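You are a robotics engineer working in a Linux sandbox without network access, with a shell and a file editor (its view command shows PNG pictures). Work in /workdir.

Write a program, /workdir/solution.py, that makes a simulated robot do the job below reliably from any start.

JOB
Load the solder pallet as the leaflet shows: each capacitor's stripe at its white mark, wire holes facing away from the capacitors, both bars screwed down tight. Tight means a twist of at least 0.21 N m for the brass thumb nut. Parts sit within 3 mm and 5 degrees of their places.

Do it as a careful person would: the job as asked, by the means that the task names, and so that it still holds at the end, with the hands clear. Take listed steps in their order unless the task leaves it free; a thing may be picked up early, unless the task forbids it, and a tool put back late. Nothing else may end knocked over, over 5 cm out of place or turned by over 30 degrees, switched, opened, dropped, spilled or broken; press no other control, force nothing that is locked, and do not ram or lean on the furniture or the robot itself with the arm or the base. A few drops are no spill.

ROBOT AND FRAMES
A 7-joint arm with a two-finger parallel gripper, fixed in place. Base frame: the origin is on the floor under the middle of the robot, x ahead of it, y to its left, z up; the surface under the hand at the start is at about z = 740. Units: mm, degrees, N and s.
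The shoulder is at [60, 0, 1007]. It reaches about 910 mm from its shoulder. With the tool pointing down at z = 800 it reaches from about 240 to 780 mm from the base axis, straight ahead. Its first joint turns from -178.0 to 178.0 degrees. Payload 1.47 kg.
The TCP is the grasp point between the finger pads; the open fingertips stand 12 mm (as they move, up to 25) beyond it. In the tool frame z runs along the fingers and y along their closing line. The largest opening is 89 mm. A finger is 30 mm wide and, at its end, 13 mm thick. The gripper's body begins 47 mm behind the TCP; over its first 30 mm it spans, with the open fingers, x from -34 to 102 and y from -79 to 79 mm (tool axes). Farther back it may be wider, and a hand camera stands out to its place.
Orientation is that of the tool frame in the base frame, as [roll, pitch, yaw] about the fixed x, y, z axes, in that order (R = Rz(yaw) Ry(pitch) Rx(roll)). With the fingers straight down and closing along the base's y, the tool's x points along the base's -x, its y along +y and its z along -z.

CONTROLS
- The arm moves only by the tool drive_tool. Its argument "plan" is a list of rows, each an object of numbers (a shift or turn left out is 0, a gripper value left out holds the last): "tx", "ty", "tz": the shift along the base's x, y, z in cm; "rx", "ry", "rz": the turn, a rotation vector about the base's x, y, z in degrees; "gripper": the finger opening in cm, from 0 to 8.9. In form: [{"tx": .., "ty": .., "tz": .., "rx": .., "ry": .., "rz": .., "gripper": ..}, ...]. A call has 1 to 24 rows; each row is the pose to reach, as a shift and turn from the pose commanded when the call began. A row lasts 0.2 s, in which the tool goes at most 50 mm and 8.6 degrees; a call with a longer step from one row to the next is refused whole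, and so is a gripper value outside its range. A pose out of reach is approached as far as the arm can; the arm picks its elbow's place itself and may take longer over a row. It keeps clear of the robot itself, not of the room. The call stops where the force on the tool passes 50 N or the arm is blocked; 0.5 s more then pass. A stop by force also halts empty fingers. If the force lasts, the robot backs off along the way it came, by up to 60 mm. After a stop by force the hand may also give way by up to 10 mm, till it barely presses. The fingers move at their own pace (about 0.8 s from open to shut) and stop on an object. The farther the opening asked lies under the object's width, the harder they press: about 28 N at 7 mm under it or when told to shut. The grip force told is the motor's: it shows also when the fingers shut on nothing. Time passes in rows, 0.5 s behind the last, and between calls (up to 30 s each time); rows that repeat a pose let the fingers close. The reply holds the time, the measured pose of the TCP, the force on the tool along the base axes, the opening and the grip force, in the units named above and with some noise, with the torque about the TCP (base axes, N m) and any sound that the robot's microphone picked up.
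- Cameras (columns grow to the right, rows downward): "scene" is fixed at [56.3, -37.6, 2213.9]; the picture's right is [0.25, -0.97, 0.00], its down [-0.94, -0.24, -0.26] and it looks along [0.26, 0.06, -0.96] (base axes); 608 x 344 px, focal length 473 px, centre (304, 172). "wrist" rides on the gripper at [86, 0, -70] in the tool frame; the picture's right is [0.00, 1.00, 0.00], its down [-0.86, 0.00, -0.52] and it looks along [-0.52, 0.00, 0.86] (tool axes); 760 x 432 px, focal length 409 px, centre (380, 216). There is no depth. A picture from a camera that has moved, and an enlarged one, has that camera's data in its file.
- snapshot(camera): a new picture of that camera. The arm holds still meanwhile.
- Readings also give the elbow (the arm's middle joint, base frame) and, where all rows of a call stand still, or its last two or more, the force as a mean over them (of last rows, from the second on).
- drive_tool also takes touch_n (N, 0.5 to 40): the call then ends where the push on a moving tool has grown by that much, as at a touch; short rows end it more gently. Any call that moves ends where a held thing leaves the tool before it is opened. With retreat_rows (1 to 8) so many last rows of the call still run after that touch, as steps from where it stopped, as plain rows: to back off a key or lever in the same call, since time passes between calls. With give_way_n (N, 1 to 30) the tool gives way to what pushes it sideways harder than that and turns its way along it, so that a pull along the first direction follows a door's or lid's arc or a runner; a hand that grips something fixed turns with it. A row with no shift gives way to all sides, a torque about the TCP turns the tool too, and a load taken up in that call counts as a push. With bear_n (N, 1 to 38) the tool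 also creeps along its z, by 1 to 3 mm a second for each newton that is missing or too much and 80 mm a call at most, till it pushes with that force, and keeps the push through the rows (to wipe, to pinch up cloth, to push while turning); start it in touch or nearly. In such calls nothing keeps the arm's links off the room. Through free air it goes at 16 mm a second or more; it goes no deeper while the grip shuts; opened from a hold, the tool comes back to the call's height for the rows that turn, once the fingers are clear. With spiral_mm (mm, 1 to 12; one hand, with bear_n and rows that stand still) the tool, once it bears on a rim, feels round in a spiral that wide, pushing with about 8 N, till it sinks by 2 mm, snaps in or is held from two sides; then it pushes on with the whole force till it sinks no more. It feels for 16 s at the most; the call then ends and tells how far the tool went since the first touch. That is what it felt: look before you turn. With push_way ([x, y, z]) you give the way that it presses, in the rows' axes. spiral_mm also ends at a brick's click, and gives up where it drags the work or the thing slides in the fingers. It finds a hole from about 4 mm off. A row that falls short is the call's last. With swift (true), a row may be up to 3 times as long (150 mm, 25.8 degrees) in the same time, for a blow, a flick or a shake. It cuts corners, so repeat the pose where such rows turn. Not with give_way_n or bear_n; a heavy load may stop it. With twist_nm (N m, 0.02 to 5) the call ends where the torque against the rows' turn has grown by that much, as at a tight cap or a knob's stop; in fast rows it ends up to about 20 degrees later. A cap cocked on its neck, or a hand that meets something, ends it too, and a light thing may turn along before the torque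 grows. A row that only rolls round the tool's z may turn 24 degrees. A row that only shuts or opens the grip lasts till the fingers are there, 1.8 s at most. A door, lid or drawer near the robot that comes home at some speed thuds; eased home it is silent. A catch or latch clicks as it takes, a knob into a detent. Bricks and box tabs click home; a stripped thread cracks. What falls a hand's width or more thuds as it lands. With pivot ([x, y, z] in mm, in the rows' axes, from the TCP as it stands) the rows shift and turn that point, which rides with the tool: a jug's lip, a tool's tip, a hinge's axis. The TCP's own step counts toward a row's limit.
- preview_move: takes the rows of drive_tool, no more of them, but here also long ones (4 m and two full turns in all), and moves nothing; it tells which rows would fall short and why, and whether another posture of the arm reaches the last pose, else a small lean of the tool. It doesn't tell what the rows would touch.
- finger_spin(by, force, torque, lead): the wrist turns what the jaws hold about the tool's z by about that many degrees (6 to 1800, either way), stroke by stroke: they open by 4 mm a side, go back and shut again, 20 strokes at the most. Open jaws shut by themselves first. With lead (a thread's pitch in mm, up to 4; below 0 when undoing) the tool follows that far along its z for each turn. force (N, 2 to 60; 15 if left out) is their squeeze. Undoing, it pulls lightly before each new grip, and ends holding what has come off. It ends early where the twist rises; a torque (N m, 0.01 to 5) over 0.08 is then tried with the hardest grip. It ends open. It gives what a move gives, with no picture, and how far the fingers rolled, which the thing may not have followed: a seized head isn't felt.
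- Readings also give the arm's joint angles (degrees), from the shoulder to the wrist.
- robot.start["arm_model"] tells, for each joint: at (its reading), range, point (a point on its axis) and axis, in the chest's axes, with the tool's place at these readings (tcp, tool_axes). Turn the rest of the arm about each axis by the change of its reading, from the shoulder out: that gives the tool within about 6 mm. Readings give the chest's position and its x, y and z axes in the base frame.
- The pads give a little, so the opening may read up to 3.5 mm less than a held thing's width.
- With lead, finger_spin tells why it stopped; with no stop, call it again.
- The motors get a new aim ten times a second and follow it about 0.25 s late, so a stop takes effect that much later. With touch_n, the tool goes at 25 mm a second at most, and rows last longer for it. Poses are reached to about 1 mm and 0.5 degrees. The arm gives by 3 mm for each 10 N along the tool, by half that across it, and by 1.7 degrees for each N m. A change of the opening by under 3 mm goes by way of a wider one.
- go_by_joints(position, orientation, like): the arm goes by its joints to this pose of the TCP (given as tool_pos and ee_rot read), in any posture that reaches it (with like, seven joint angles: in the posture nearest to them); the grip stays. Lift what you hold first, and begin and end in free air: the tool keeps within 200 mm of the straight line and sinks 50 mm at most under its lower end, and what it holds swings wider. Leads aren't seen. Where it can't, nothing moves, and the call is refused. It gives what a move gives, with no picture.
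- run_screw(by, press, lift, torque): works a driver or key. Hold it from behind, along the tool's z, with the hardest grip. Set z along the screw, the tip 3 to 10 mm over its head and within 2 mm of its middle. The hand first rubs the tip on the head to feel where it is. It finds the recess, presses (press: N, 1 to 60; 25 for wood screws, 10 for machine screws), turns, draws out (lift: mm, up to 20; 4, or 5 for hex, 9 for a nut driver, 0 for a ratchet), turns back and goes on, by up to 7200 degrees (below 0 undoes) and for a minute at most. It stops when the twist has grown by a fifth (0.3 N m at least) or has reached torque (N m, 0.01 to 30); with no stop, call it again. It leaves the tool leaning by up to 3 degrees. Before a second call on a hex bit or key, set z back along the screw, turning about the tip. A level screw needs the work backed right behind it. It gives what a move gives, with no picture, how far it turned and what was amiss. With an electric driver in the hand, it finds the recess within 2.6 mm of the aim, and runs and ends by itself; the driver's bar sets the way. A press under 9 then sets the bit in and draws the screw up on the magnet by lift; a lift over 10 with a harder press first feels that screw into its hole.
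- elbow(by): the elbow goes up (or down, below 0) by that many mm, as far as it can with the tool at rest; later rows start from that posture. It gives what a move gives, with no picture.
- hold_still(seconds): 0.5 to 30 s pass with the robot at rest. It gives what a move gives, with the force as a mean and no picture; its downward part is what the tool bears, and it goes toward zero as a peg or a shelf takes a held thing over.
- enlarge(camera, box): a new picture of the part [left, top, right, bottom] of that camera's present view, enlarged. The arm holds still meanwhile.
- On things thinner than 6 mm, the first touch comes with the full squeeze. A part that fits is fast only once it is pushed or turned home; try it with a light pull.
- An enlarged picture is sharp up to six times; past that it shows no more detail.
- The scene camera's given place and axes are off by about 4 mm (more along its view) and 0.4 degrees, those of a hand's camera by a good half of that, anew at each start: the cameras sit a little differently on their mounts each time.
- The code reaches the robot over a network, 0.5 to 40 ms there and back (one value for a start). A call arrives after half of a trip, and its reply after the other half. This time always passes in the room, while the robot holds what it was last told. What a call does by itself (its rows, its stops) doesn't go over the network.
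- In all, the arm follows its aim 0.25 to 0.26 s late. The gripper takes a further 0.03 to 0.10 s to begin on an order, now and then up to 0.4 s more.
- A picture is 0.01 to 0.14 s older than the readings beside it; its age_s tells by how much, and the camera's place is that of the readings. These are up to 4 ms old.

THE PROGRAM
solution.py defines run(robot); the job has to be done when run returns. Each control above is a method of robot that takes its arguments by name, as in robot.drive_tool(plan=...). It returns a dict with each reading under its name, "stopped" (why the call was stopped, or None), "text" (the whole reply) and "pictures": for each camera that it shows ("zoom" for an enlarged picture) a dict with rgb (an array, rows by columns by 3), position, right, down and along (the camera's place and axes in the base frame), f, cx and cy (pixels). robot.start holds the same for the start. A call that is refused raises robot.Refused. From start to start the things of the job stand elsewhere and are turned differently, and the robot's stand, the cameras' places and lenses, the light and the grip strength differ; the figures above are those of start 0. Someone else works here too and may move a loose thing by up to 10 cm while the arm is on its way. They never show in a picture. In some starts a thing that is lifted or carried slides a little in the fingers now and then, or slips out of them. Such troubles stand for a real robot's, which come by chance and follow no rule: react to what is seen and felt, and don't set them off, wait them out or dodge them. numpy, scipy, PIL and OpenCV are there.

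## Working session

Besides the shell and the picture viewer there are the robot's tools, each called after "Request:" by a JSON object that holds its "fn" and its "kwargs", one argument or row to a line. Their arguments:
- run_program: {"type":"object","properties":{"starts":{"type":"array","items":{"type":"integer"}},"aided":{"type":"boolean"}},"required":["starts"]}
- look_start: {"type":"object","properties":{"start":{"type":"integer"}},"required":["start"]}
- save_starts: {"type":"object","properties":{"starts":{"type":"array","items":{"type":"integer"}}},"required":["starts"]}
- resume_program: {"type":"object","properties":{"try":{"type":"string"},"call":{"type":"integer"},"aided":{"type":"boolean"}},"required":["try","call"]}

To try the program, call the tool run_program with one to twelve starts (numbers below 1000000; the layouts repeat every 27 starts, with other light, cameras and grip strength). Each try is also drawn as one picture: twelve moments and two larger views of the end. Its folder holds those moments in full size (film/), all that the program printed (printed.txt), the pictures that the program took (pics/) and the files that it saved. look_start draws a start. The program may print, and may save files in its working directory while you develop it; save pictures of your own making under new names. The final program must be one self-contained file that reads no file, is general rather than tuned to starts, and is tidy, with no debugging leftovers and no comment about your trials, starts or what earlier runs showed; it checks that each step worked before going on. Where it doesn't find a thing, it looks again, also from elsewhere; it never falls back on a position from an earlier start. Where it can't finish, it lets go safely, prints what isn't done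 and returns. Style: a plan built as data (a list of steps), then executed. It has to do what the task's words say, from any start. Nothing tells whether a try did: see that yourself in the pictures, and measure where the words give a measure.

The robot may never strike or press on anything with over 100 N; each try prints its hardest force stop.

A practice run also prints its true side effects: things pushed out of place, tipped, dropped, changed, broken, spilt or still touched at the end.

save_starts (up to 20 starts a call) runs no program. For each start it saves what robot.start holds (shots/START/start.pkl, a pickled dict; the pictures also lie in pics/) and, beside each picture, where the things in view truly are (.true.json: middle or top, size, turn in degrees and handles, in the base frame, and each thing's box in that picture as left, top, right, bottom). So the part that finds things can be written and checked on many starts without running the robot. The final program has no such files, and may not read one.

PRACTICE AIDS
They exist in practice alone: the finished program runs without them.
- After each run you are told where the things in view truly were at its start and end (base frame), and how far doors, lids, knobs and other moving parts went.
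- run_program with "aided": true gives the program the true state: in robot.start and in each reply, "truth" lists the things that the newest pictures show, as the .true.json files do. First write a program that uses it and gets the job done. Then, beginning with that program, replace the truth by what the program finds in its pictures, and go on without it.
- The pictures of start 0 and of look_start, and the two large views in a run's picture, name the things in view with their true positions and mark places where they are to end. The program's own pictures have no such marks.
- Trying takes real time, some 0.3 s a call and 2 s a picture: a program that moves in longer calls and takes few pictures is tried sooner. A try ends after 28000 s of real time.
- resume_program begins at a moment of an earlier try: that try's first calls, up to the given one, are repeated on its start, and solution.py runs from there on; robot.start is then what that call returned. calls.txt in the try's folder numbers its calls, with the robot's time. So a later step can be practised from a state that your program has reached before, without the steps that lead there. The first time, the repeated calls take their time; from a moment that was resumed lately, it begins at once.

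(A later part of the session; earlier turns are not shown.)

```bash
cd /workdir && sed -n 150,400p src/25_scene.py
```

```text
                found += [(*item, picture) for item in search(shape, poses, picture, 150, 3.5, others)]
        for _, pose, picture in sorted(found, key=lambda item: -item[0])[:8]:
            for radius, grain in ((50, 3), (12, 1.5)):
                poses = [pose @ turn("z", step * grain / 2) for step in range(-3, 4)]
                pose = best_of([(-9, pose), *search(shape, poses, picture, radius, grain, others)])[1]
            pose = refine(shape, pose, pictures, reach=4, others=others)
            taken = np.vstack([SHOULDER, *(carry(other, body.spots) for body, other in others)]) * [1, 1, 0]
            if not shape.hides(carry(inverse(pose), taken), np.array([0, 0, 1e5])).any():
                fits.append((score_of(shape, pose, pictures, others), pose))
        return best_of(fits)

    def floors_near(self, point, radius):
        """The heights of the larger level surfaces round a point."""
        levels = np.rint(heights_at(self.ground, point + patch(0, 0, 2 * radius, 2 * radius, 0, 9, 9)))
        floors = [float(level) for level in np.unique(levels[levels < TABLE_Z + 14]) if (levels == level).mean() > 0.15]
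        return [floor for floor in floors if not any(0 < other - floor < 3 for other in floors)] or [TABLE_Z]

    def share_above_ground(self, shape, pose):
        """How much of a thing would not be sunk in the table or a fixture."""
        points = carry(pose, shape.points)
        return np.mean(points[:, 2] > heights_at(self.ground, points) - 3)

    def fit(self, kind, rests, picture, pixel, radius, pictures, without=None):
        """The best fit of a part that shows near a pixel and lies in one of these ways: (score, pose)."""
        shape, fits = kind.shape, []
        point = picture.on_level(pixel, TABLE_Z + 20)
        others = self.bodies(point, without)
        step = 280 / np.linalg.norm(shape.vertices - shape.middle, axis=1).max()
        for floor in self.floors_near(point, 18):
            spot = picture.on_level(pixel, floor + 1.4 * shape.middle[2]) * [1, 1, 0] + floor * UP
            for rest in rests:
                period = kind.period if abs(rest[2, 2]) > 0.5 else 360
                poses = [resting(shape, rest, yaw, spot) for yaw in np.arange(0, period or 1, step)]
                for _, pose in search(shape, poses, picture, radius, 1.3, others, keep=3):
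                    pose = refine(shape, pose, pictures, reach=2.5, others=others)
                    afloat = abs(np.median(heights_at(self.ground, carry(pose, shape.points))) - floor) > 3
                    in_view = max(np.mean(picture.shows(carry(pose, shape.spots), others)) for picture in pictures)
                    trust = (0.8 if afloat else 1) * min(1, in_view / 0.6)
                    fits.append((trust * score_of(shape, pose, pictures, others), pose))
        return best_of(fits)

    def identify(self, kind, picture, pixel, radius, pictures, without=None):
        """Fits a part upright, and failing that lying or leaning."""
        best = self.fit(kind, kind.rests[:1], picture, pixel, radius, pictures, without)
        if best[0] < SURE:
            score, pose = self.fit(kind, kind.rests[1:], picture, pixel, radius, pictures, without)
            best = best_of([best, (0.85 * score, pose)])
        return best

    def blobs(self, kind, pictures):
        """Patches of a kind's colour that belong to nothing known, the plainest first: (picture, pixel)."""
        found = []
        for picture in pictures:
            size = np.array(picture.rgb.shape[1::-1])
            sigma = 0.6 * kind.blob * picture.scale(picture.on_level(size / 2, TABLE_Z + 20))
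            like = likeness(picture.rgb, kind.colour, picture.grey) * picture.clear_of(self.bodies())
            cell = int(sigma / 4) + 1
            like = cv2.blur(like, (cell, cell))[::cell, ::cell]
            centre, surround = (cv2.GaussianBlur(like, (0, 0), width * sigma / cell) for width in (1, 2.5))
            heat = centre - 0.8 * surround
            for row, column in np.argwhere((heat >= cv2.dilate(heat, np.ones((11, 11)))) & (heat > 0.06)):
                pixel = np.array([column, row]) * cell
                point = picture.on_level(pixel, TABLE_Z + 20)
                if self.inland(point) > -BORDER - kind.blob and norm(point - SHOULDER) < 1000:
                    whole = picture.shows(point + circle(0, 0, kind.blob + 18, 0, 8)).mean()
                    found.append((heat[row, column] * whole ** 2, picture, pixel))
        return [item[1:] for item in sorted(found, key=lambda item: -item[0])]

    def add(self, thing):
        """Notes a part, unless a better known one fills that room already."""
        rivals = [other for other in self.things
                  if norm(other.middle - thing.middle) < (40 if other.kind is thing.kind is BOARDS else 11)]
        if not any(other.seated or other.score >= thing.score for other in rivals):
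            self.things = [other for other in self.things if other not in rivals] + [thing]

    def detect(self, kind, pictures, least=LIKELY, tries=8):
        """Adds the parts of a kind that the pictures show, till all are accounted for."""
        reach = 130 if kind is BARS else kind.blob + 4
        for picture, pixel in self.blobs(kind, pictures):
            if tries == 0 or self.known(kind) >= kind.count:
                break
            point = picture.on_level(pixel, TABLE_Z + 20)
            mistaken = sum(other is kind and norm(place - point) < 20 for other, place in self.mirages) > 1
            known = kind is BOARDS and any(board.sure and norm(board.middle - point) < 65
                                           for board in self.of_kind(kind))
            if picture.clear_of(self.bodies())[pixel[1], pixel[0]] and not mistaken and not known:
                showing = [other for other in pictures if other is picture or other.shows(point[None])[0]]
                score, pose = self.identify(kind, picture, pixel, reach, showing)
                log("  blob", kind.name, point[:2].round(), score, brief(pose) if pose is not None else "")  # debug
                if score >= least and self.inland(carry(pose, kind.shape.middle)) > -BORDER:
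                    self.add(Thing(kind, pose, score))
                tries -= score < SURE
        ranking = sorted(self.of_kind(kind), key=lambda thing: (thing.seated, thing.sure, thing.score), reverse=True)
        self.things = [thing for thing in self.things if thing not in ranking[kind.count:]]

    def update(self, pictures, tries=12):
        """Forgets the loose parts that are no longer where they were, and looks for all that are missing."""
        self.extend_mat(pictures)
        for thing in [thing for thing in self.things if not thing.seated]:
            shape, others = thing.kind.shape, self.bodies(thing.middle, thing)
            spots = carry(thing.pose, shape.spots)
            showing = [picture for picture in pictures if picture.shows(spots, others).mean() > 0.8]
            if showing:
                pose = refine(shape, thing.pose, showing, others=others)
                if score_of(shape, pose, showing, others) < max(0.7 * LIKELY, 0.5 * thing.score):
                    log("  gone", thing.kind.name, brief(thing.pose))  # debug
                    self.things.remove(thing)
        for kind in KINDS:
            if len(self.of_kind(kind)) < kind.count:
                self.detect(kind, pictures, tries=tries)

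    def follow(self, shape, pictures):
        """Finds the pallet or the tray anew if it has been shifted."""
        old = self.fixtures[shape]
        loads = [thing for thing in self.things if is_over(shape, old, thing.middle)]

        def loads_at(pose):
            return [(thing.kind.shape, pose @ inverse(old) @ thing.pose) for thing in loads]

        def fitted(pose, reach):
            pose = refine(shape, pose, showing, reach=reach, others=loads_at(pose))
            return edge_agreement(shape, pose, showing, loads_at(pose)), pose

        showing = [picture for picture in pictures if len(picture.edges_of(shape, old, loads_at(old))[0]) > 200]
        if not showing:
            return
        edges, pose = fitted(old, 2)
        log("  follow", shape is PALLET, edges, (pose - old)[:2, 3], turn_between(old, pose)[2])  # debug
        if edges < CLEAR:
            turns = [old @ turn("z", angle) for angle in np.arange(-15, 15.1, 1.5)]
            starts = [start for picture, radius in product(showing, (15, 110))
                      for _, start in search(shape, turns, picture, radius, 2, keep=2)]
            edges, pose = best_of([(edges, pose), *(fitted(fitted(start, 4)[1], 2) for start in starts)])
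            log("  FOLLOW", edges, pose is not None and ((pose - old)[:2, 3], turn_between(old, pose)[2]))  # debug
        if edges >= FIRM and abs(carry(pose, shape.vertices) - carry(old, shape.vertices)).max() > 1.5:
            self.shift_fixture(shape, pose)

    def confirm(self, thing, pictures):
        """Fits a part closely round its known pose and each that looks like it: (score, pose), the best first."""
        shape, others = thing.kind.shape, self.bodies(thing.middle, thing)

        def fitted(start):
            pose = refine(shape, refine(shape, start, pictures, others=others), pictures, reach=1.0, others=others)
            return score_of(shape, pose, pictures, others), pose

        def fit_round(pose):
            angles = (0, -4, 4, -9, 9) if thing.kind.period else (0,)
            turns = [turned_about(pose, thing.middle, angle * UP) for angle in angles]
            starts = [start for _, start in search(shape, turns, pictures[0], 7, 0.7, others)]
            return best_of(map(fitted, [pose, *starts]))

        return sorted(map(fit_round, look_alikes(thing.kind, thing.pose)), key=lambda item: -item[0])

    def fit_leaning(self, thing, pictures, fits):
        """Adds fits of a part that lies in any way at all: on what is under it, then round the best middle so far."""
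        shape, heights, picture = thing.kind.shape, self.heights(thing), pictures[-1]
        others = self.bodies(thing.middle, thing)

        def laid(pose):
            for _ in range(3):
                points, middle = carry(pose, shape.points), carry(pose, shape.middle)
                level = middle[2] + (heights_at(heights, points) - points[:, 2]).clip(None, 15).max()
                pose = shift(*picture.on_level(picture.project(middle), level) - middle) @ pose
            return pose

        def fitted(pose):
            for reach in (5, 2.5, 1.2):
                pose = refine(shape, pose, pictures, FREE, reach=reach, others=others)
            return score_of(shape, pose, pictures, others), pose

        turns = [turn("z", yaw) @ turn("x", lean) @ turn("z", roll) @ shift(*-shape.middle)
                 for lean in (range(10, 180, 20) if shape.points.max() < 50 else (4, 10, 20))
                 for yaw in np.linspace(0, 360, int(4 + 16 * np.sin(np.radians(lean))), endpoint=False)
                 for roll in np.arange(0, thing.kind.period or 1, 22.5)]
        starts = [laid(shift(*thing.middle) @ pose) for pose in turns]
        fits += [fitted(laid(pose)) for _, pose in search(shape, starts, picture, 18, 1.5, others, keep=10)]
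        if best_of(fits)[0] < 0.6:
            starts = shift(*carry(best_of(fits)[1], shape.middle)) @ np.array(turns)
            votes = np.sum([[score for score, _ in slide(shape, starts, view, 3, 1.2, others)] for view in pictures], 0)
            fits += map(fitted, starts[np.argsort(-votes)[:14]])

    def study(self, thing, pictures):
        """Tries every way in which a part may lie, on pictures from several sides: (score, pose)."""
        kind, pixel, others = thing.kind, pictures[-1].project(thing.middle), self.bodies(thing.middle, thing)
        at_rest = self.fit(kind, kind.rests, pictures[-1], pixel, 18, pictures, thing)
        best = best_of([*self.confirm(thing, pictures), at_rest])
        free = refine(kind.shape, best[1], pictures, FREE, reach=3, others=others)
        fits = [(score_of(kind.shape, free, pictures, others), free)]
        if best[0] < 0.6:
            self.fit_leaning(thing, pictures, fits)
        for pose in look_alikes(kind, best_of(fits)[1])[1:]:
            pose = refine(kind.shape, pose, pictures, FREE, others=others)
            fits.append((score_of(kind.shape, pose, pictures, others), pose))
        score, pose = best_of((score * self.share_above_ground(kind.shape, pose), pose) for score, pose in fits)
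        log("  study", kind.name, best[0], brief(best[1]), "free", score, brief(pose))  # debug
        thing.studied = True
        return best_of([best, (score - 0.05, pose)])
```

Request:
{"fn": "run_program", "kwargs": {
  "starts": [231,232,233,234,235,236,237,238,239,240,241,246]
}}

```text
start 231: the program ran to its end; ended at 1316 s after 685 calls; force stops 0; side effects: none; picture: runs/032_start231/film.png
truly, at the start (base frame, mm): small circuit board middle [410.0, -271.0, 753.0], turned 93.0 degrees; small circuit board middle [411.0, -117.0, 753.0], turned -89.0 degrees; small circuit board middle [551.0, -270.0, 753.0], turned -94.0 degrees; small circuit board middle [538.0, -115.0, 753.0], turned -92.0 degrees; blue power relay middle [395.0, 553.0, 755.0], turned -60.0 degrees; blue power relay middle [706.0, 234.0, 755.0], turned -164.0 degrees; black power relay middle [784.0, 395.0, 755.0], turned -85.0 degrees; black power relay middle [742.0, 330.0, 755.0], turned -129.0 degrees; capacitor middle [629.0, 403.0, 767.0], turned -110.0 degrees; capacitor middle [597.0, 349.0, 767.0], turned -49.0 degrees; capacitor middle [455.0, 414.0, 767.0], turned -136.0 degrees; capacitor middle [411.0, 371.0, 767.0], turned 66.0 degrees; terminal block middle [474.0, 582.0, 750.0], turned 171.0 degrees; terminal block middle [554.0, 326.0, 762.0], turned -115.0 degrees; terminal block middle [422.0, 283.0, 747.0], turned 179.0 degrees; terminal block middle [590.0, 567.0, 750.0], turned 142.0 degrees
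truly, at the end (base frame, mm): small circuit board middle [472.0, 52.0, 764.0], turned -90.0 degrees; small circuit board middle [583.0, 51.0, 764.0], turned -90.0 degrees; small circuit board middle [471.0, 189.0, 764.0], turned -90.0 degrees; small circuit board middle [583.0, 190.0, 764.0], turned -90.0 degrees; blue power relay middle [584.0, 89.0, 768.0], turned 89.0 degrees; blue power relay middle [583.0, 228.0, 768.0], turned 90.0 degrees; black power relay middle [472.0, 90.0, 768.0], turned 90.0 degrees; black power relay middle [471.0, 227.0, 768.0], turned 90.0 degrees; capacitor middle [490.0, 150.0, 768.0], turned -90.0 degrees; capacitor middle [601.0, 151.0, 768.0], turned -91.0 degrees; capacitor middle [490.0, 12.0, 768.0], turned -90.0 degrees; capacitor middle [602.0, 13.0, 768.0], turned -91.0 degrees; terminal block middle [447.0, 150.0, 763.0], turned -90.0 degrees; terminal block middle [558.0, 151.0, 763.0], turned -90.0 degrees; terminal block middle [447.0, 12.0, 763.0], turned -90.0 degrees; terminal block middle [559.0, 12.0, 763.0], turned -90.0 degrees

start 232: the program ran to its end; ended at 1025 s after 918 calls; force stops 0; side effects: terminal is still touched; picture: runs/032_start232/film.png
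truly, at the start (base frame, mm): small circuit board middle [338.0, -393.0, 753.0], turned -93.0 degrees; small circuit board middle [324.0, -220.0, 753.0], turned -91.0 degrees; small circuit board middle [444.0, -404.0, 753.0], turned -90.0 degrees; small circuit board middle [432.0, -249.0, 753.0], turned -98.0 degrees; blue power relay middle [280.0, 452.0, 755.0], turned -23.0 degrees; blue power relay middle [653.0, 429.0, 755.0], turned 120.0 degrees; black power relay middle [401.0, 384.0, 767.0], turned -180.0 degrees; black power relay middle [671.0, 277.0, 755.0], turned -30.0 degrees; capacitor middle [527.0, 262.0, 767.0], turned -142.0 degrees; capacitor middle [492.0, 311.0, 767.0], turned -125.0 degrees; capacitor middle [460.0, 256.0, 767.0], turned -115.0 degrees; capacitor middle [358.0, 223.0, 767.0], turned -76.0 degrees; terminal block middle [497.0, 447.0, 750.0], turned 176.0 degrees; terminal block middle [581.0, -33.0, 750.0], turned 118.0 degrees; terminal block middle [268.0, 363.0, 750.0], turned -147.0 degrees; terminal block middle [289.0, 231.0, 750.0], turned 129.0 degrees
truly, at the end (base frame, mm): small circuit board middle [372.0, 89.0, 764.0], turned -90.0 degrees; small circuit board middle [484.0, 89.0, 764.0], turned -90.0 degrees; small circuit board middle [372.0, -49.0, 764.0], turned -90.0 degrees; blue power relay middle [483.0, 127.0, 768.0], turned 90.0 degrees; black power relay middle [372.0, 127.0, 768.0], turned 90.0 degrees; capacitor middle [501.0, 50.0, 768.0], turned -90.0 degrees; terminal block middle [347.0, 50.0, 763.0], turned -90.0 degrees; terminal block middle [427.0, -233.0, 997.0], turned -73.0 degrees; terminal block middle [459.0, 50.0, 763.0], turned -90.0 degrees; hold-down bar middle [619.0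, -306.0, 746.0], turned -15.0 degrees; hold-down bar middle [534.0, -291.0, 746.0], turned 5.0 degrees; brass thumb nut middle [643.0, 151.0, 749.0], turned -81.0 degrees; brass thumb nut middle [637.0, -46.0, 749.0], turned -106.0 degrees; solder pallet middle [427.0, 20.0, 774.0], turned -90.0 degrees
Stopped: no terminal block could be put on the near right board.
Not done: put a terminal block on the near right board; check the parts on the boards; put a bar on the left posts; put a bar on the right posts; put a thumb nut on the left stud; screw down the nut on the left stud; put a thumb nut on the right stud; screw down the nut on the right stud; check the parts beside the bars; take the hand away.
The hand is not clear: there is no free spot for the terminal block.

start 233: the program ran to its end; ended at 1336 s after 693 calls; force stops 0; side effects: none; picture: runs/032_start233/film.png
truly, at the start (base frame, mm): small circuit board middle [287.0, -417.0, 753.0], turned -91.0 degrees; small circuit board middle [265.0, -269.0, 753.0], turned -100.0 degrees; small circuit board middle [399.0, -428.0, 753.0], turned -79.0 degrees; small circuit board middle [382.0, -265.0, 753.0], turned -81.0 degrees; blue power relay middle [461.0, 407.0, 755.0], turned -103.0 degrees; blue power relay middle [502.0, 328.0, 767.0], turned 107.0 degrees; black power relay middle [531.0, 404.0, 755.0], turned 165.0 degrees; black power relay middle [626.0, 281.0, 755.0], turned 163.0 degrees; capacitor middle [604.0, 216.0, 755.0], turned 18.0 degrees; capacitor middle [438.0, 278.0, 767.0], turned 76.0 degrees; capacitor middle [379.0, 280.0, 767.0], turned 12.0 degrees; capacitor middle [321.0, 261.0, 767.0], turned -100.0 degrees; terminal block middle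 [620.0, 78.0, 750.0], turned -152.0 degrees; terminal block middle [351.0, 421.0, 750.0], turned -108.0 degrees; terminal block middle [228.0, 378.0, 750.0], turned -180.0 degrees; hold-down bar middle [682.0, -301.0, 746.0], turned -85.0 degrees
truly, at the end (base frame, mm): small circuit board middle [321.0, -100.0, 764.0], turned -90.0 degrees; small circuit board middle [433.0, -98.0, 764.0], turned -90.0 degrees; small circuit board middle [321.0, 39.0, 764.0], turned -90.0 degrees; small circuit board middle [432.0, 39.0, 764.0], turned -90.0 degrees; blue power relay middle [433.0, -61.0, 768.0], turned 90.0 degrees; blue power relay middle [432.0, 77.0, 768.0], turned -90.0 degrees; black power relay middle [322.0, -62.0, 768.0], turned -90.0 degrees; black power relay middle [321.0, 77.0, 768.0], turned -90.0 degrees; capacitor middle [340.0, -139.0, 768.0], turned -90.0 degrees; capacitor middle [339.0, 1.0, 768.0], turned -91.0 degrees; capacitor middle [450.0, -137.0, 768.0], turned -90.0 degrees; capacitor middle [450.0, 1.0, 768.0], turned -90.0 degrees; terminal block middle [407.0, -137.0, 763.0], turned -90.0 degrees; terminal block middle [297.0, -139.0, 763.0], turned -89.0 degrees; terminal block middle [407.0, 0.0, 763.0], turned -90.0 degrees; terminal block middle [296.0, 0.0, 763.0], turned -90.0 degrees

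start 234: the program ran to its end; ended at 1266 s after 643 calls; force stops 0; side effects: none; picture: runs/032_start234/film.png
truly, at the start (base frame, mm): small circuit board middle [370.0, -408.0, 753.0], turned -70.0 degrees; small circuit board middle [375.0, -143.0, 753.0], turned 1.0 degrees; small circuit board middle [491.0, -357.0, 753.0], turned -95.0 degrees; small circuit board middle [492.0, -170.0, 753.0], turned -87.0 degrees; blue power relay middle [517.0, 520.0, 755.0], turned -93.0 degrees; blue power relay middle [585.0, 440.0, 767.0], turned 89.0 degrees; black power relay middle [435.0, 520.0, 755.0], turned 21.0 degrees; black power relay middle [706.0, 400.0, 755.0], turned 91.0 degrees; capacitor middle [597.0, 356.0, 767.0], turned -69.0 degrees; capacitor middle [527.0, 297.0, 767.0], turned 94.0 degrees; capacitor middle [443.0, 355.0, 767.0], turned 167.0 degrees; capacitor middle [320.0, 341.0, 755.0], turned -104.0 degrees; terminal block middle [732.0, 311.0, 750.0], turned -7.0 degrees; terminal block middle [608.0, 402.0, 762.0], turned -1.0 degrees; terminal block middle [419.0, 299.0, 762.0], turned -20.0 degrees; terminal block middle [608.0, 499.0, 750.0], turned -52.0 degrees
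truly, at the end (base frame, mm): small circuit board middle [421.0, 1.0, 764.0], turned -90.0 degrees; small circuit board middle [532.0, 140.0, 764.0], turned -90.0 degrees; small circuit board middle [420.0, 139.0, 764.0], turned -90.0 degrees; small circuit board middle [533.0, 2.0, 764.0], turned -90.0 degrees; blue power relay middle [533.0, 39.0, 768.0], turned 90.0 degrees; blue power relay middle [532.0, 178.0, 768.0], turned -90.0 degrees; black power relay middle [421.0, 38.0, 768.0], turned -90.0 degrees; black power relay middle [421.0, 178.0, 768.0], turned -90.0 degrees; capacitor middle [439.0, 100.0, 768.0], turned -90.0 degrees; capacitor middle [550.0, 101.0, 768.0], turned -90.0 degrees; capacitor middle [551.0, -38.0, 768.0], turned -89.0 degrees; capacitor middle [440.0, -38.0, 768.0], turned -90.0 degrees; terminal block middle [508.0, -38.0, 763.0], turned -90.0 degrees; terminal block middle [395.0, 101.0, 763.0], turned -90.0 degrees; terminal block middle [507.0, 101.0, 763.0], turned -90.0 degrees; terminal block middle [397.0, -38.0, 763.0], turned -90.0 degrees

start 235: the program ran to its end; ended at 1288 s after 645 calls; force stops 0; side effects: none; picture: runs/032_start235/film.png
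truly, at the start (base frame, mm): small circuit board middle [435.0, -326.0, 753.0], turned -104.0 degrees; small circuit board middle [417.0, -149.0, 753.0], turned -171.0 degrees; small circuit board middle [564.0, -350.0, 753.0], turned 97.0 degrees; small circuit board middle [557.0, -180.0, 753.0], turned -87.0 degrees; blue power relay middle [365.0, 322.0, 755.0], turned 13.0 degrees; blue power relay middle [711.0, 511.0, 755.0], turned -102.0 degrees; black power relay middle [647.0, 523.0, 755.0], turned -8.0 degrees; black power relay middle [790.0, 405.0, 755.0], turned 140.0 degrees; capacitor middle [607.0, 348.0, 767.0], turned 42.0 degrees; capacitor middle [583.0, 284.0, 767.0], turned 56.0 degrees; capacitor middle [527.0, 351.0, 767.0], turned -32.0 degrees; capacitor middle [437.0, 350.0, 767.0], turned 14.0 degrees; terminal block middle [467.0, 437.0, 762.0], turned -1.0 degrees; terminal block middle [425.0, 277.0, 762.0], turned -176.0 degrees; terminal block middle [741.0, 238.0, 750.0], turned 132.0 degrees; terminal block middle [746.0, 171.0, 750.0], turned 27.0 degrees
truly, at the end (base frame, mm): small circuit board middle [471.0, 139.0, 764.0], turned -90.0 degrees; small circuit board middle [583.0, 140.0, 764.0], turned -90.0 degrees; small circuit board middle [471.0, 1.0, 764.0], turned -90.0 degrees; small circuit board middle [582.0, 0.0, 764.0], turned -90.0 degrees; blue power relay middle [583.0, 178.0, 768.0], turned -90.0 degrees; blue power relay middle [582.0, 39.0, 768.0], turned 90.0 degrees; black power relay middle [471.0, 39.0, 768.0], turned -90.0 degrees; black power relay middle [471.0, 178.0, 768.0], turned -90.0 degrees; capacitor middle [488.0, 101.0, 768.0], turned -89.0 degrees; capacitor middle [602.0,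 101.0, 768.0], turned -89.0 degrees; capacitor middle [601.0, -38.0, 768.0], turned -90.0 degrees; capacitor middle [490.0, -38.0, 768.0], turned -89.0 degrees; terminal block middle [447.0, -38.0, 763.0], turned -90.0 degrees; terminal block middle [559.0, 101.0, 763.0], turned -90.0 degrees; terminal block middle [446.0, 101.0, 763.0], turned -90.0 degrees; terminal block middle [558.0, -39.0, 763.0], turned -90.0 degrees

start 236: the program ran to its end; ended at 57 s after 27 calls; force stops 0; side effects: none; picture: runs/032_start236/film.png
truly, at the start (base frame, mm): small circuit board middle [366.0, -356.0, 753.0], turned -82.0 degrees; small circuit board middle [376.0, -173.0, 753.0], turned -79.0 degrees; small circuit board middle [485.0, -332.0, 753.0], turned -96.0 degrees; small circuit board middle [491.0, -164.0, 753.0], turned -88.0 degrees; blue power relay middle [454.0, 509.0, 755.0], turned 17.0 degrees; blue power relay middle [622.0, 414.0, 767.0], turned -85.0 degrees; black power relay middle [713.0, 433.0, 755.0], turned -156.0 degrees; black power relay middle [628.0, 494.0, 755.0], turned 63.0 degrees; capacitor middle [594.0, 278.0, 767.0], turned 43.0 degrees; capacitor middle [559.0, 352.0, 767.0], turned -124.0 degrees; capacitor middle [405.0, 417.0, 767.0], turned 65.0 degrees; capacitor middle [345.0, 426.0, 755.0], turned 124.0 degrees; terminal block middle [318.0, 319.0, 750.0], turned -55.0 degrees; terminal block middle [434.0, 332.0, 762.0], turned -89.0 degrees; terminal block middle [657.0, 33.0, 750.0], turned 33.0 degrees; terminal block middle [692.0, 515.0, 750.0], turned -54.0 degrees
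truly, at the end (base frame, mm): small circuit board middle [366.0, -356.0, 753.0], turned -82.0 degrees; small circuit board middle [376.0, -173.0, 753.0], turned -79.0 degrees; small circuit board middle [485.0, -332.0, 753.0], turned -96.0 degrees; small circuit board middle [491.0, -164.0, 753.0], turned -88.0 degrees; blue power relay middle [454.0, 509.0, 755.0], turned 17.0 degrees; blue power relay middle [622.0, 414.0, 767.0], turned -85.0 degrees; black power relay middle [713.0, 433.0, 755.0], turned -156.0 degrees; black power relay middle [628.0, 494.0, 755.0], turned 63.0 degrees; capacitor middle [594.0, 278.0, 767.0], turned 43.0 degrees; capacitor middle [559.0, 352.0, 767.0], turned -124.0 degrees; capacitor middle [405.0, 417.0, 767.0], turned 65.0 degrees; capacitor middle [345.0, 426.0, 755.0], turned 124.0 degrees; terminal block middle [318.0, 319.0, 750.0], turned -55.0 degrees; terminal block middle [434.0, 332.0, 762.0], turned -89.0 degrees; terminal block middle [657.0, 33.0, 750.0], turned 33.0 degrees; terminal block middle [692.0, 515.0, 750.0], turned -54.0 degrees
Stopped: the pictures of the pallet disagree.
Not done: find the parts; put a board on the far left pocket; put a board on the far right pocket; put a board on the near left pocket; put a board on the near right pocket; put a blue relay on the far left board; put a blue relay on the far right board; put a black relay on the near left board; put a black relay on the near right board; put a capacitor on the far left board; put a capacitor on the far right board; put a capacitor on the near left board; put a capacitor on the near right board; put a terminal block on the far left board; put a terminal block on the far right board; put a terminal block on the near left board; put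 a terminal block on the near right board; check the parts on the boards; put a bar on the left posts; put a bar on the right posts; put a thumb nut on the left stud; screw down the nut on the left stud; put a thumb nut on the right stud; screw down the nut on the right stud; check the parts beside the bars; take the hand away.

start 237: the program ran to its end; ended at 1221 s after 585 calls; force stops 0; side effects: none; picture: runs/032_start237/film.png
truly, at the start (base frame, mm): small circuit board middle [385.0, -417.0, 753.0], turned -85.0 degrees; small circuit board middle [363.0, -272.0, 753.0], turned 3.0 degrees; small circuit board middle [498.0, -415.0, 753.0], turned -89.0 degrees; small circuit board middle [497.0, -259.0, 753.0], turned -88.0 degrees; blue power relay middle [414.0, 257.0, 767.0], turned -159.0 degrees; blue power relay middle [745.0, 228.0, 755.0], turned -3.0 degrees; black power relay middle [461.0, 429.0, 755.0], turned -42.0 degrees; black power relay middle [616.0, 184.0, 767.0], turned 71.0 degrees; capacitor middle [639.0, 133.0, 755.0], turned -34.0 degrees; capacitor middle [568.0, 267.0, 767.0], turned -18.0 degrees; capacitor middle [470.0, 272.0, 767.0], turned 143.0 degrees; capacitor middle [436.0, 199.0, 767.0], turned 114.0 degrees; terminal block middle [327.0, 409.0, 750.0], turned 150.0 degrees; terminal block middle [328.0, 292.0, 750.0], turned -174.0 degrees; terminal block middle [566.0, 325.0, 762.0], turned 176.0 degrees; terminal block middle [655.0, 264.0, 762.0], turned 31.0 degrees
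truly, at the end (base frame, mm): small circuit board middle [421.0, -99.0, 764.0], turned -90.0 degrees; small circuit board middle [533.0, -99.0, 764.0], turned -90.0 degrees; small circuit board middle [421.0, 39.0, 764.0], turned -90.0 degrees; small circuit board middle [533.0, 39.0, 764.0], turned -90.0 degrees; blue power relay middle [534.0, 77.0, 768.0], turned 90.0 degrees; blue power relay middle [534.0, -62.0, 768.0], turned 90.0 degrees; black power relay middle [422.0, -62.0, 768.0], turned 90.0 degrees; black power relay middle [422.0, 77.0, 768.0], turned -90.0 degrees; capacitor middle [551.0, 0.0, 768.0], turned -90.0 degrees; capacitor middle [439.0, -138.0, 768.0], turned -89.0 degrees; capacitor middle [440.0, 0.0, 768.0], turned -90.0 degrees; capacitor middle [552.0, -138.0, 768.0], turned -90.0 degrees; terminal block middle [396.0, -138.0, 763.0], turned -90.0 degrees; terminal block middle [509.0, -138.0, 763.0], turned -90.0 degrees; terminal block middle [397.0, 0.0, 763.0], turned -90.0 degrees; terminal block middle [508.0, 1.0, 763.0], turned -89.0 degrees

start 238: the program ran to its end; ended at 1523 s after 764 calls; force stops 0; side effects: none; picture: runs/032_start238/film.png
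truly, at the start (base frame, mm): small circuit board middle [481.0, -559.0, 753.0], turned -8.0 degrees; small circuit board middle [432.0, -291.0, 753.0], turned -98.0 degrees; small circuit board middle [544.0, -418.0, 753.0], turned -93.0 degrees; small circuit board middle [542.0, -270.0, 753.0], turned -87.0 degrees; blue power relay middle [751.0, 329.0, 755.0], turned 150.0 degrees; blue power relay middle [370.0, 377.0, 755.0], turned 3.0 degrees; black power relay middle [472.0, 408.0, 755.0], turned -21.0 degrees; black power relay middle [697.0, 123.0, 755.0], turned -36.0 degrees; capacitor middle [610.0, 258.0, 767.0], turned 153.0 degrees; capacitor middle [579.0, 137.0, 755.0], turned -121.0 degrees; capacitor middle [531.0, 261.0, 767.0], turned -30.0 degrees; capacitor middle [507.0, 200.0, 767.0], turned -142.0 degrees; terminal block middle [695.0, 317.0, 762.0], turned 62.0 degrees; terminal block middle [734.0, 190.0, 750.0], turned 95.0 degrees; terminal block middle [723.0, 51.0, 750.0], turned 80.0 degrees; terminal block middle [449.0, 279.0, 762.0], turned 88.0 degrees
truly, at the end (base frame, mm): small circuit board middle [471.0, -99.0, 764.0], turned -90.0 degrees; small circuit board middle [583.0, -99.0, 764.0], turned -90.0 degrees; small circuit board middle [471.0, 39.0, 764.0], turned -90.0 degrees; small circuit board middle [583.0, 40.0, 764.0], turned -90.0 degrees; blue power relay middle [583.0, 77.0, 768.0], turned -90.0 degrees; blue power relay middle [584.0, -61.0, 768.0], turned -90.0 degrees; black power relay middle [471.0, -62.0, 768.0], turned 90.0 degrees; black power relay middle [472.0, 76.0, 768.0], turned 90.0 degrees; capacitor middle [490.0, 0.0, 768.0], turned -91.0 degrees; capacitor middle [490.0, -139.0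, 768.0], turned -90.0 degrees; capacitor middle [602.0, -138.0, 768.0], turned -90.0 degrees; capacitor middle [602.0, 1.0, 768.0], turned -90.0 degrees; terminal block middle [447.0, -139.0, 763.0], turned -90.0 degrees; terminal block middle [559.0, -138.0, 763.0], turned -90.0 degrees; terminal block middle [559.0, 1.0, 763.0], turned -90.0 degrees; terminal block middle [446.0, -1.0, 763.0], turned -90.0 degrees

start 239: the program ran to its end; ended at 1378 s after 641 calls; force stops 0; side effects: none; picture: runs/032_start239/film.png
truly, at the start (base frame, mm): small circuit board middle [330.0, -366.0, 753.0], turned -91.0 degrees; small circuit board middle [311.0, -209.0, 753.0], turned -96.0 degrees; small circuit board middle [451.0, -389.0, 753.0], turned -102.0 degrees; small circuit board middle [444.0, -239.0, 753.0], turned -102.0 degrees; blue power relay middle [515.0, 457.0, 755.0], turned -152.0 degrees; blue power relay middle [439.0, 244.0, 767.0], turned -15.0 degrees; black power relay middle [281.0, 421.0, 755.0], turned -18.0 degrees; black power relay middle [432.0, 468.0, 755.0], turned -172.0 degrees; capacitor middle [636.0, 208.0, 755.0], turned -86.0 degrees; capacitor middle [592.0, 305.0, 767.0], turned -74.0 degrees; capacitor middle [547.0, 293.0, 767.0], turned -89.0 degrees; capacitor middle [370.0, 311.0, 767.0], turned -100.0 degrees; terminal block middle [585.0, 159.0, 750.0], turned -46.0 degrees; terminal block middle [375.0, 460.0, 750.0], turned -55.0 degrees; terminal block middle [577.0, 480.0, 750.0], turned -105.0 degrees; terminal block middle [348.0, 388.0, 762.0], turned 43.0 degrees
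truly, at the end (base frame, mm): small circuit board middle [371.0, 90.0, 764.0], turned -90.0 degrees; small circuit board middle [483.0, 89.0, 764.0], turned -90.0 degrees; small circuit board middle [370.0, -49.0, 764.0], turned -90.0 degrees; small circuit board middle [483.0, -49.0, 764.0], turned -90.0 degrees; blue power relay middle [483.0, -11.0, 768.0], turned 90.0 degrees; blue power relay middle [483.0, 127.0, 768.0], turned 90.0 degrees; black power relay middle [371.0, 128.0, 768.0], turned 90.0 degrees; black power relay middle [370.0, -12.0, 768.0], turned 90.0 degrees; capacitor middle [501.0, 50.0, 768.0], turned -90.0 degrees; capacitor middle [389.0, -89.0, 768.0], turned -90.0 degrees; capacitor middle [389.0, 50.0, 768.0], turned -90.0 degrees; capacitor middle [501.0, -88.0, 768.0], turned -90.0 degrees; terminal block middle [458.0, 50.0, 763.0], turned -90.0 degrees; terminal block middle [346.0, 51.0, 763.0], turned -90.0 degrees; terminal block middle [345.0, -89.0, 763.0], turned -90.0 degrees; terminal block middle [458.0, -88.0, 763.0], turned -90.0 degrees

start 240: the program ran to its end; ended at 1326 s after 679 calls; force stops 0; side effects: none; picture: runs/032_start240/film.png
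truly, at the start (base frame, mm): small circuit board middle [451.0, -446.0, 753.0], turned 34.0 degrees; small circuit board middle [384.0, -170.0, 753.0], turned -81.0 degrees; small circuit board middle [807.0, -260.0, 753.0], turned 125.0 degrees; small circuit board middle [493.0, -192.0, 753.0], turned -85.0 degrees; blue power relay middle [500.0, 520.0, 755.0], turned 8.0 degrees; blue power relay middle [438.0, 496.0, 755.0], turned -2.0 degrees; black power relay middle [695.0, 489.0, 755.0], turned 104.0 degrees; black power relay middle [417.0, 284.0, 767.0], turned 122.0 degrees; capacitor middle [565.0, 454.0, 767.0], turned 13.0 degrees; capacitor middle [540.0, 355.0, 767.0], turned -126.0 degrees; capacitor middle [479.0, 356.0, 767.0], turned -31.0 degrees; capacitor middle [372.0, 375.0, 767.0], turned -37.0 degrees; terminal block middle [338.0, 262.0, 750.0], turned 42.0 degrees; terminal block middle [531.0, 294.0, 762.0], turned -58.0 degrees; terminal block middle [325.0, 469.0, 750.0], turned 69.0 degrees; terminal block middle [705.0, 89.0, 750.0], turned -10.0 degrees
truly, at the end (base frame, mm): small circuit board middle [421.0, 1.0, 764.0], turned -90.0 degrees; small circuit board middle [533.0, 139.0, 764.0], turned -90.0 degrees; small circuit board middle [420.0, 139.0, 764.0], turned -90.0 degrees; small circuit board middle [532.0, 0.0, 764.0], turned -90.0 degrees; blue power relay middle [532.0, 39.0, 768.0], turned -90.0 degrees; blue power relay middle [533.0, 176.0, 768.0], turned 91.0 degrees; black power relay middle [422.0, 39.0, 768.0], turned -90.0 degrees; black power relay middle [421.0, 177.0, 768.0], turned -90.0 degrees; capacitor middle [439.0, -38.0, 768.0], turned -90.0 degrees; capacitor middle [550.0, -38.0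, 768.0], turned -89.0 degrees; capacitor middle [552.0, 100.0, 768.0], turned -91.0 degrees; capacitor middle [438.0, 101.0, 768.0], turned -90.0 degrees; terminal block middle [395.0, 101.0, 763.0], turned -90.0 degrees; terminal block middle [509.0, 99.0, 763.0], turned -90.0 degrees; terminal block middle [397.0, -38.0, 763.0], turned -90.0 degrees; terminal block middle [507.0, -39.0, 763.0], turned -90.0 degrees

start 241: the program ran to its end; ended at 1333 s after 647 calls; force stops 0; side effects: none; picture: runs/032_start241/film.png
truly, at the start (base frame, mm): small circuit board middle [339.0, -348.0, 753.0], turned -93.0 degrees; small circuit board middle [334.0, -170.0, 753.0], turned -85.0 degrees; small circuit board middle [445.0, -354.0, 753.0], turned -90.0 degrees; small circuit board middle [444.0, -181.0, 753.0], turned -86.0 degrees; blue power relay middle [374.0, 526.0, 755.0], turned 131.0 degrees; blue power relay middle [660.0, 442.0, 755.0], turned -86.0 degrees; black power relay middle [375.0, 349.0, 767.0], turned 149.0 degrees; black power relay middle [544.0, 417.0, 767.0], turned -10.0 degrees; capacitor middle [555.0, 337.0, 767.0], turned 35.0 degrees; capacitor middle [501.0, 353.0, 767.0], turned -124.0 degrees; capacitor middle [433.0, 298.0, 767.0], turned 24.0 degrees; capacitor middle [301.0, 282.0, 755.0], turned -99.0 degrees; terminal block middle [578.0, 60.0, 750.0], turned 94.0 degrees; terminal block middle [263.0, -5.0, 750.0], turned -39.0 degrees; terminal block middle [641.0, 286.0, 750.0], turned -13.0 degrees; terminal block middle [651.0, 67.0, 750.0], turned 26.0 degrees
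truly, at the end (base frame, mm): small circuit board middle [370.0, 2.0, 764.0], turned -90.0 degrees; small circuit board middle [483.0, 1.0, 764.0], turned -90.0 degrees; small circuit board middle [370.0, 139.0, 764.0], turned -90.0 degrees; small circuit board middle [482.0, 139.0, 764.0], turned -90.0 degrees; blue power relay middle [483.0, 39.0, 768.0], turned -90.0 degrees; blue power relay middle [482.0, 177.0, 768.0], turned 90.0 degrees; black power relay middle [370.0, 177.0, 768.0], turned -90.0 degrees; black power relay middle [370.0, 40.0, 768.0], turned 90.0 degrees; capacitor middle [388.0, -37.0, 768.0], turned -89.0 degrees; capacitor middle [388.0, 100.0, 768.0], turned -91.0 degrees; capacitor middle [500.0, 100.0, 768.0], turned -90.0 degrees; capacitor middle [501.0, -39.0, 768.0], turned -90.0 degrees; terminal block middle [458.0, 100.0, 763.0], turned -90.0 degrees; terminal block middle [458.0, -38.0, 763.0], turned -90.0 degrees; terminal block middle [345.0, -37.0, 763.0], turned -90.0 degrees; terminal block middle [346.0, 100.0, 763.0], turned -90.0 degrees

start 246: the program ran to its end; ended at 1322 s after 646 calls; force stops 0; side effects: none; picture: runs/032_start246/film.png
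truly, at the start (base frame, mm): small circuit board middle [366.0, -437.0, 753.0], turned -93.0 degrees; small circuit board middle [376.0, -219.0, 753.0], turned -102.0 degrees; small circuit board middle [541.0, -366.0, 753.0], turned -88.0 degrees; small circuit board middle [538.0, -168.0, 753.0], turned -91.0 degrees; blue power relay middle [414.0, 426.0, 767.0], turned -85.0 degrees; blue power relay middle [734.0, 331.0, 755.0], turned -140.0 degrees; black power relay middle [326.0, 473.0, 755.0], turned 177.0 degrees; black power relay middle [534.0, 532.0, 755.0], turned 20.0 degrees; capacitor middle [604.0, 270.0, 767.0], turned -26.0 degrees; capacitor middle [522.0, 233.0, 756.0], turned -68.0 degrees; capacitor middle [481.0, 361.0, 767.0], turned -30.0 degrees; capacitor middle [408.0, 275.0, 767.0], turned -89.0 degrees; terminal block middle [649.0, 187.0, 750.0], turned 23.0 degrees; terminal block middle [465.0, 510.0, 750.0], turned 24.0 degrees; terminal block middle [634.0, 509.0, 750.0], turned 152.0 degrees; terminal block middle [324.0, 302.0, 750.0], turned 35.0 degrees
truly, at the end (base frame, mm): small circuit board middle [421.0, 2.0, 764.0], turned -90.0 degrees; small circuit board middle [533.0, 1.0, 764.0], turned -90.0 degrees; small circuit board middle [421.0, 140.0, 764.0], turned -90.0 degrees; small circuit board middle [532.0, 140.0, 764.0], turned -90.0 degrees; blue power relay middle [532.0, 178.0, 768.0], turned 90.0 degrees; blue power relay middle [534.0, 39.0, 768.0], turned 90.0 degrees; black power relay middle [421.0, 178.0, 768.0], turned -90.0 degrees; black power relay middle [421.0, 40.0, 768.0], turned -91.0 degrees; capacitor middle [552.0, -38.0, 768.0], turned -90.0 degrees; capacitor middle [440.0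, -37.0, 768.0], turned -90.0 degrees; capacitor middle [439.0, 101.0, 768.0], turned -91.0 degrees; capacitor middle [550.0, 101.0, 768.0], turned -90.0 degrees; terminal block middle [507.0, 101.0, 763.0], turned -90.0 degrees; terminal block middle [395.0, 101.0, 763.0], turned -90.0 degrees; terminal block middle [397.0, -37.0, 763.0], turned -90.0 degrees; terminal block middle [509.0, -38.0, 763.0], turned -90.0 degrees
```

```bash
cd /workdir && cp solution.py final_032.py && cp -r src src_032 && cat runs/032_start236/calls.txt | cut -c1-220; ls runs/032_start236/pics; cat src/32_eye.py
```

```text
1 5.4 s drive_tool
2 7.1 s drive_tool
3 7.2 s snapshot
4 13.3 s drive_tool
5 13.4 s snapshot
6 15.9 s drive_tool
7 16.0 s snapshot
8 18.5 s drive_tool
9 18.6 s snapshot
10 19.4 s elbow
11 24.8 s drive_tool
12 26.7 s drive_tool
13 26.7 s snapshot
14 29.3 s drive_tool
15 29.3 s snapshot
16 31.9 s drive_tool
17 31.9 s snapshot
18 32.8 s elbow
19 36.1 s drive_tool
20 36.1 s snapshot
21 39.9 s drive_tool
22 39.9 s snapshot
23 44.3 s drive_tool
24 44.3 s snapshot
25 48.1 s drive_tool
26 48.1 s snapshot
27 57.2 s drive_tool
000_scene.json
000_scene.png
000_wrist.json
000_wrist.png
004_wrist.json
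004_wrist.png
007_wrist.json
007_wrist.png
009_wrist.json
009_wrist.png
012_wrist.json
012_wrist.png
017_wrist.json
017_wrist.png
019_wrist.json
019_wrist.png
022_wrist.json
022_wrist.png
025_wrist.json
025_wrist.png
028_wrist.json
028_wrist.png
030_wrist.json
030_wrist.png
033_wrist.json
033_wrist.png


class Eye:
    """The wrist camera, with what is known of its mount and of the light."""

    def __init__(self, arm):
        self.arm, self.offset, self.mount = arm, np.zeros(3), np.eye(4)
        self.finder = Picture(arm.robot.start["pictures"]["wrist"], arm.tool, arm.gap)
        self.on_tool, self.grey = inverse(arm.tool) @ self.finder.told, self.finder.grey

    def corrected(self, picture):
        camera = shift(*-self.offset) @ picture.told
        picture.camera, picture.tool, picture.grey = camera @ self.mount, camera @ inverse(self.on_tool), self.grey
        return picture

    def align(self, pictures):
        """Finds the steady offset between the places told for the camera and those read for the tool."""
        terms = np.vstack([np.hstack([picture.reading[:3, :3], np.eye(3)]) for picture in pictures])
        gaps = np.concatenate([picture.told[:3, 3] - picture.reading[:3, 3] for picture in pictures])
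        self.on_tool[:3, 3], self.offset = np.linalg.lstsq(terms, gaps, rcond=None)[0].reshape(2, 3)
        turns = [picture.reading[:3, :3].T @ picture.told[:3, :3] for picture in pictures]
        self.on_tool[:3, :3] = Rotation.from_matrix(turns).mean().as_matrix()

    def look(self):
        data = self.arm.call("snapshot", camera="wrist")["pictures"]["wrist"]
        return self.corrected(Picture(data, self.arm.tool, self.arm.gap))

    def look_closely(self, points, margin):
        """An enlarged picture of the points, with margin mm round them."""
        self.finder.camera = self.arm.tool @ self.on_tool @ self.mount
        size, pixels = np.array(self.finder.rgb.shape[1::-1]), self.finder.project(points)
        half = np.ptp(pixels, axis=0) / 2 + margin * self.finder.scale(points).mean()
        half = size * np.clip((half / size).max(), 1 / 8, 1 / 2)
        if half[0] > 0.45 * size[0]:
            return self.look()
        middle = np.clip((pixels.min(0) + pixels.max(0)) / 2, half, size - half)
        box = [*map(float, middle - half), *map(float, middle + half)]
        data = self.arm.call("enlarge", camera="wrist", box=box)["pictures"]["zoom"]
        return self.corrected(Picture(data, self.arm.tool, self.arm.gap))

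    def pose_to_see(self, point, distance, heading, straight_down=False, lean=0):
        """Where the tool has to be for a point to lie in the middle of the picture; lean swings it outward."""
        along = self.on_tool[:3, 2]
        tool = tool_pose((0, 0, 0), heading, lean * np.cross(outward(point), UP))
        tool = tool @ turn("y", straight_down * np.degrees(np.arctan2(-along[0], along[2])))
        return shift(*point - carry(tool, self.on_tool[:3, 3] + distance * along)) @ tool

    def viewpoints(self, point, distance):
        """Tool poses in reach from which a point is seen from all round, the easiest first."""
        tools = np.array([self.pose_to_see(point, distance, bearing(outward(point)) + side, *slant)
                          for side in range(-150, 180, 30)
                          for slant in ((False, 0), (True, 0), (False, -20), (False, 15), (False, 30), (False, 42))])
        costs = strain(tools) + [(180 - lean_of(tool)) / 15 + norm(turn_between(self.arm.tool, tool)) / 90
                                 for tool in tools]
        return [tools[i] for i in np.argsort(costs) if np.isfinite(costs[i])]
```

```bash
cd /workdir && cat src/42_scout.py
```

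```text
# ---------------------------------------------------------------- finding things

PLAIN_STRIPE = 0.2  # of its contrast
FIRST_LOOKS = ((440, 0, 0), (480, 150, 90), (480, -150, -90), (480, -400, -90), (600, 0, 0), (480, 400, 90))
LOOKOUTS = [SHOULDER + carry(turn("z", angle), (radius, 0, 0))
            for radius, angles in ((300, (-75, -25, 25, 75)), (620, (-60, -30, 0, 30, 60))) for angle in angles]


class Scout(Pilot):
    """Finds and measures things with the wrist camera."""

    def find_pallet(self):
        for x, y, heading in FIRST_LOOKS:
            picture = self.view((x, y, TABLE_Z), 480, heading, True)
            picture.grey = np.percentile(picture.rgb.mean(2), 35) * np.array([1.07, 1.02, 0.91])
            for yaws in (range(-99, -80, 3), range(0, 360, 4)):
                _, pose = self.scene.find_fixture(PALLET, [picture], yaws)
                if pose is not None:
                    spots, colours = picture.spots_of(PALLET, pose)
                    grey = picture.colours_at(picture.project(spots[colours == "grey"]))
                    picture.grey = np.median(grey, 0) if len(grey) else picture.grey
                    log("pallet", brief(pose), score_of(PALLET, pose, [picture]), picture.grey)  # debug
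                    if score_of(PALLET, pose, [picture]) > SURE:
                        self.eye.grey = picture.grey
                        self.scene.add_fixture(PALLET, pose)
                        return
        raise Defeat("the pallet is nowhere to be seen")

    def overview(self):
        """Pictures from straight above, along the whole width of the workplace."""
        pallet, side = self.scene.fixtures[PALLET], np.sign(self.arm.tool[1, 3]) or 1
        return [self.view(pallet[:3, 3] + [50, side * y, 0], 420, side * heading, True)
                for y, heading in ((420, 90), (210, 90), (0, 90), (0, -90), (-210, -90), (-420, -90))]

    def calibrate_eye(self, pictures):
        """Measures the camera's mount on the pallet, from these pictures and four close ones."""
        pallet = self.scene.fixtures[PALLET]
        pockets = [carry(pallet, (x, y, PLATE)) for x, y in POCKETS]
        pockets.sort(key=lambda point: bearing(point - pallet[:3, 3]), reverse=bool(self.arm.tool[1, 3] > pallet[1, 3]))
        pictures = pictures + [self.view(point, 225, bearing(point - pallet[:3, 3])) for point in pockets]
        self.eye.align(pictures)
        pictures = [self.eye.corrected(picture) for picture in pictures]
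        showing = [picture for picture in pictures if len(picture.edges_of(PALLET, pallet)[0]) > 250]
        mount, pallet, misses = calibrate(PALLET, pallet, showing)
        log("mount", self.eye.offset, mount[:3, 3], turn_between(np.eye(4), mount), brief(pallet), np.array(misses))  # debug
        if np.median(misses) > 1:
            raise Defeat("the pictures of the pallet disagree")
        self.eye.mount = mount
        self.scene.add_fixture(PALLET, pallet)

    def find_furniture(self, pictures):
        for shape, yaws in product((TRAY, LEAFLET), (range(-102, -77, 6), range(0, 360, 6))):
            if shape not in self.scene.fixtures:
                score, pose = self.scene.find_fixture(shape, pictures, yaws)
                log("fixture", shape is TRAY, score, brief(pose) if pose is not None else "")  # debug
                if score > 0.35:
                    self.scene.add_fixture(shape, pose)

    def survey(self):
        """Finds the tray, the leaflet and the parts."""
        pictures = self.overview()
        self.calibrate_eye(pictures)
        pictures, pallet = [self.eye.corrected(picture) for picture in pictures], self.scene.fixtures[PALLET][:3, 3]
        self.find_furniture(pictures)
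        if len(self.scene.fixtures) < 3:
            pictures += [self.view(pallet + [170, y, 0], 480, 0, True) for y in (150, -150)]
            self.find_furniture(pictures)
        self.scene.update(pictures, tries=30)
        log("FOUND", [(kind.name, [round(thing.score, 2) for thing in self.scene.of_kind(kind)]) for kind in KINDS])  # debug
        for kind in KINDS:
            self.seek(kind, kind.count * (kind is not SPARE_RELAYS), pallet + [250, 0, 0])

    def look_around(self, point):
        """Brings the scene up to date round a point, from two sides; gives the pictures."""
        point = at_radius(np.array([*point[:2], TABLE_Z]), np.clip(radius_of(point), 300, 660))
        pictures = []
        for sign in (-1, 1):
            headings = bearing(outward(point)) + sign * np.array([60, 90, 120, 30])
            tools = [self.eye.pose_to_see(point, 330, heading, True) for heading in headings]
            pictures.append(self.look_from(min(tools, key=strain)))
        for shape in (PALLET, TRAY):
            if shape in self.scene.fixtures:
                self.scene.follow(shape, pictures)
        self.scene.update(pictures)
        return pictures

    def seek(self, kind, count, near):
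        """Looks further and further from a point, till so many parts of a kind are accounted for."""
        for point in [near, *sorted(LOOKOUTS, key=lambda point: norm((point - near)[:2]))]:
            if self.makes_sure(count, kind):
                return
            log("  seek", kind.name, count, point)  # debug
            with suppress(Trouble):
                pictures = self.look_around(point)
                for _ in range(2):
                    if not self.makes_sure(count, kind):
                        self.scene.detect(kind, pictures, FAINT)

    def makes_sure(self, count, kind):
        """Examines doubtful parts of a kind till so many are known for sure; tells whether they are."""
        for thing in sorted(self.scene.of_kind(kind), key=lambda thing: -thing.score):
            if not thing.sure and self.scene.known(kind) < count:
                with suppress(Trouble):
                    self.hover_over(thing)
                    self.examine(thing)
        return self.scene.known(kind) >= count

    def hover_over(self, thing, *tools):
        """Goes to where a part can be seen well: to one of the tool poses, if that is in reach."""
        for tool in (*tools, *self.eye.viewpoints(thing.middle, 190)):
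            if in_reach(tool, 5):
                self.travel(tool, 60, keep_clear=True)
                return
        raise Trouble(f"the {thing.kind.name} is out of reach")

    def examine(self, thing):
        """Measures a part under the hand; if it is not as expected, from more sides."""
        kind, shape, scene = thing.kind, thing.kind.shape, self.scene
        pictures = [self.eye.look_closely(carry(thing.pose, shape.vertices), 14)]
        (score, pose), *rivals = scene.confirm(thing, pictures)
        others = scene.bodies(thing.middle, thing)
        free = refine(shape, pose, pictures, (2, 2, 2, 5, 5, 3), reach=1.5, others=others)
        gain = score_of(shape, free, pictures, others) - score
        log("  examine", kind.name, score, brief(pose), "free", gain, brief(free), "rival", best_of(rivals)[0])  # debug
        askew = gain > 0.05 and (norm(turn_between(pose, free)) > 3 or abs(free[2, 3] - pose[2, 3]) > 2.5)
        ambiguous = best_of(rivals)[0] > 0.92 * score or (lean_of(pose) > 3 and not thing.studied)
        present = (colour_agreement(shape, pose, pictures, others) > 0.15
                   or edge_agreement(shape, pose, pictures, others) > FIRM)
        if present and (score < SURE or askew or ambiguous):
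            pictures = self.from_three_sides(thing, pictures)
            score, pose = scene.study(thing, pictures)
        least = AMID_CLUTTER if is_over(PALLET, scene.fixtures[PALLET], carry(pose, shape.middle)) else LIKELY
        if score < (FAINT if edge_agreement(shape, pose, pictures, others) > 0.68 else least):
            scene.things.remove(thing)
            scene.mirages.append((kind, thing.middle))
            raise Trouble(f"the {kind.name} is not where it was seen")
        if kind is CAPACITORS and lean_of(pose) < 3:
            if stripe_in(pictures[0], pose)[0] < PLAIN_STRIPE:
                pictures = self.from_three_sides(thing, pictures)
            contrast, pose = best_of(stripe_in(picture, pose) for picture in pictures)
            log("  stripe", contrast, brief(pose))  # debug
            if contrast < PLAIN_STRIPE / 2:
                raise Trouble("the capacitor's stripe is not to be seen")
        elif not kind.period and lean_of(pose) >= 3:
            pose = pose @ turn("z", bearing(pose[2, :2]) - 90)
        thing.pose, thing.score = pose, score

    def from_three_sides(self, thing, pictures):
        """Adds close pictures of a part from other sides to these."""
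        for tool in self.eye.viewpoints(thing.middle, 190):
            sight = unit((tool @ self.eye.on_tool)[:3, 3] - thing.middle)
            if len(pictures) < 3 and all(sight @ unit(picture.eye - thing.middle) < 0.8 for picture in pictures):
                self.travel(tool, 89, keep_clear=True)
                pictures = pictures + [self.eye.look_closely(carry(thing.pose, thing.kind.shape.vertices), 28)]
        return pictures
```

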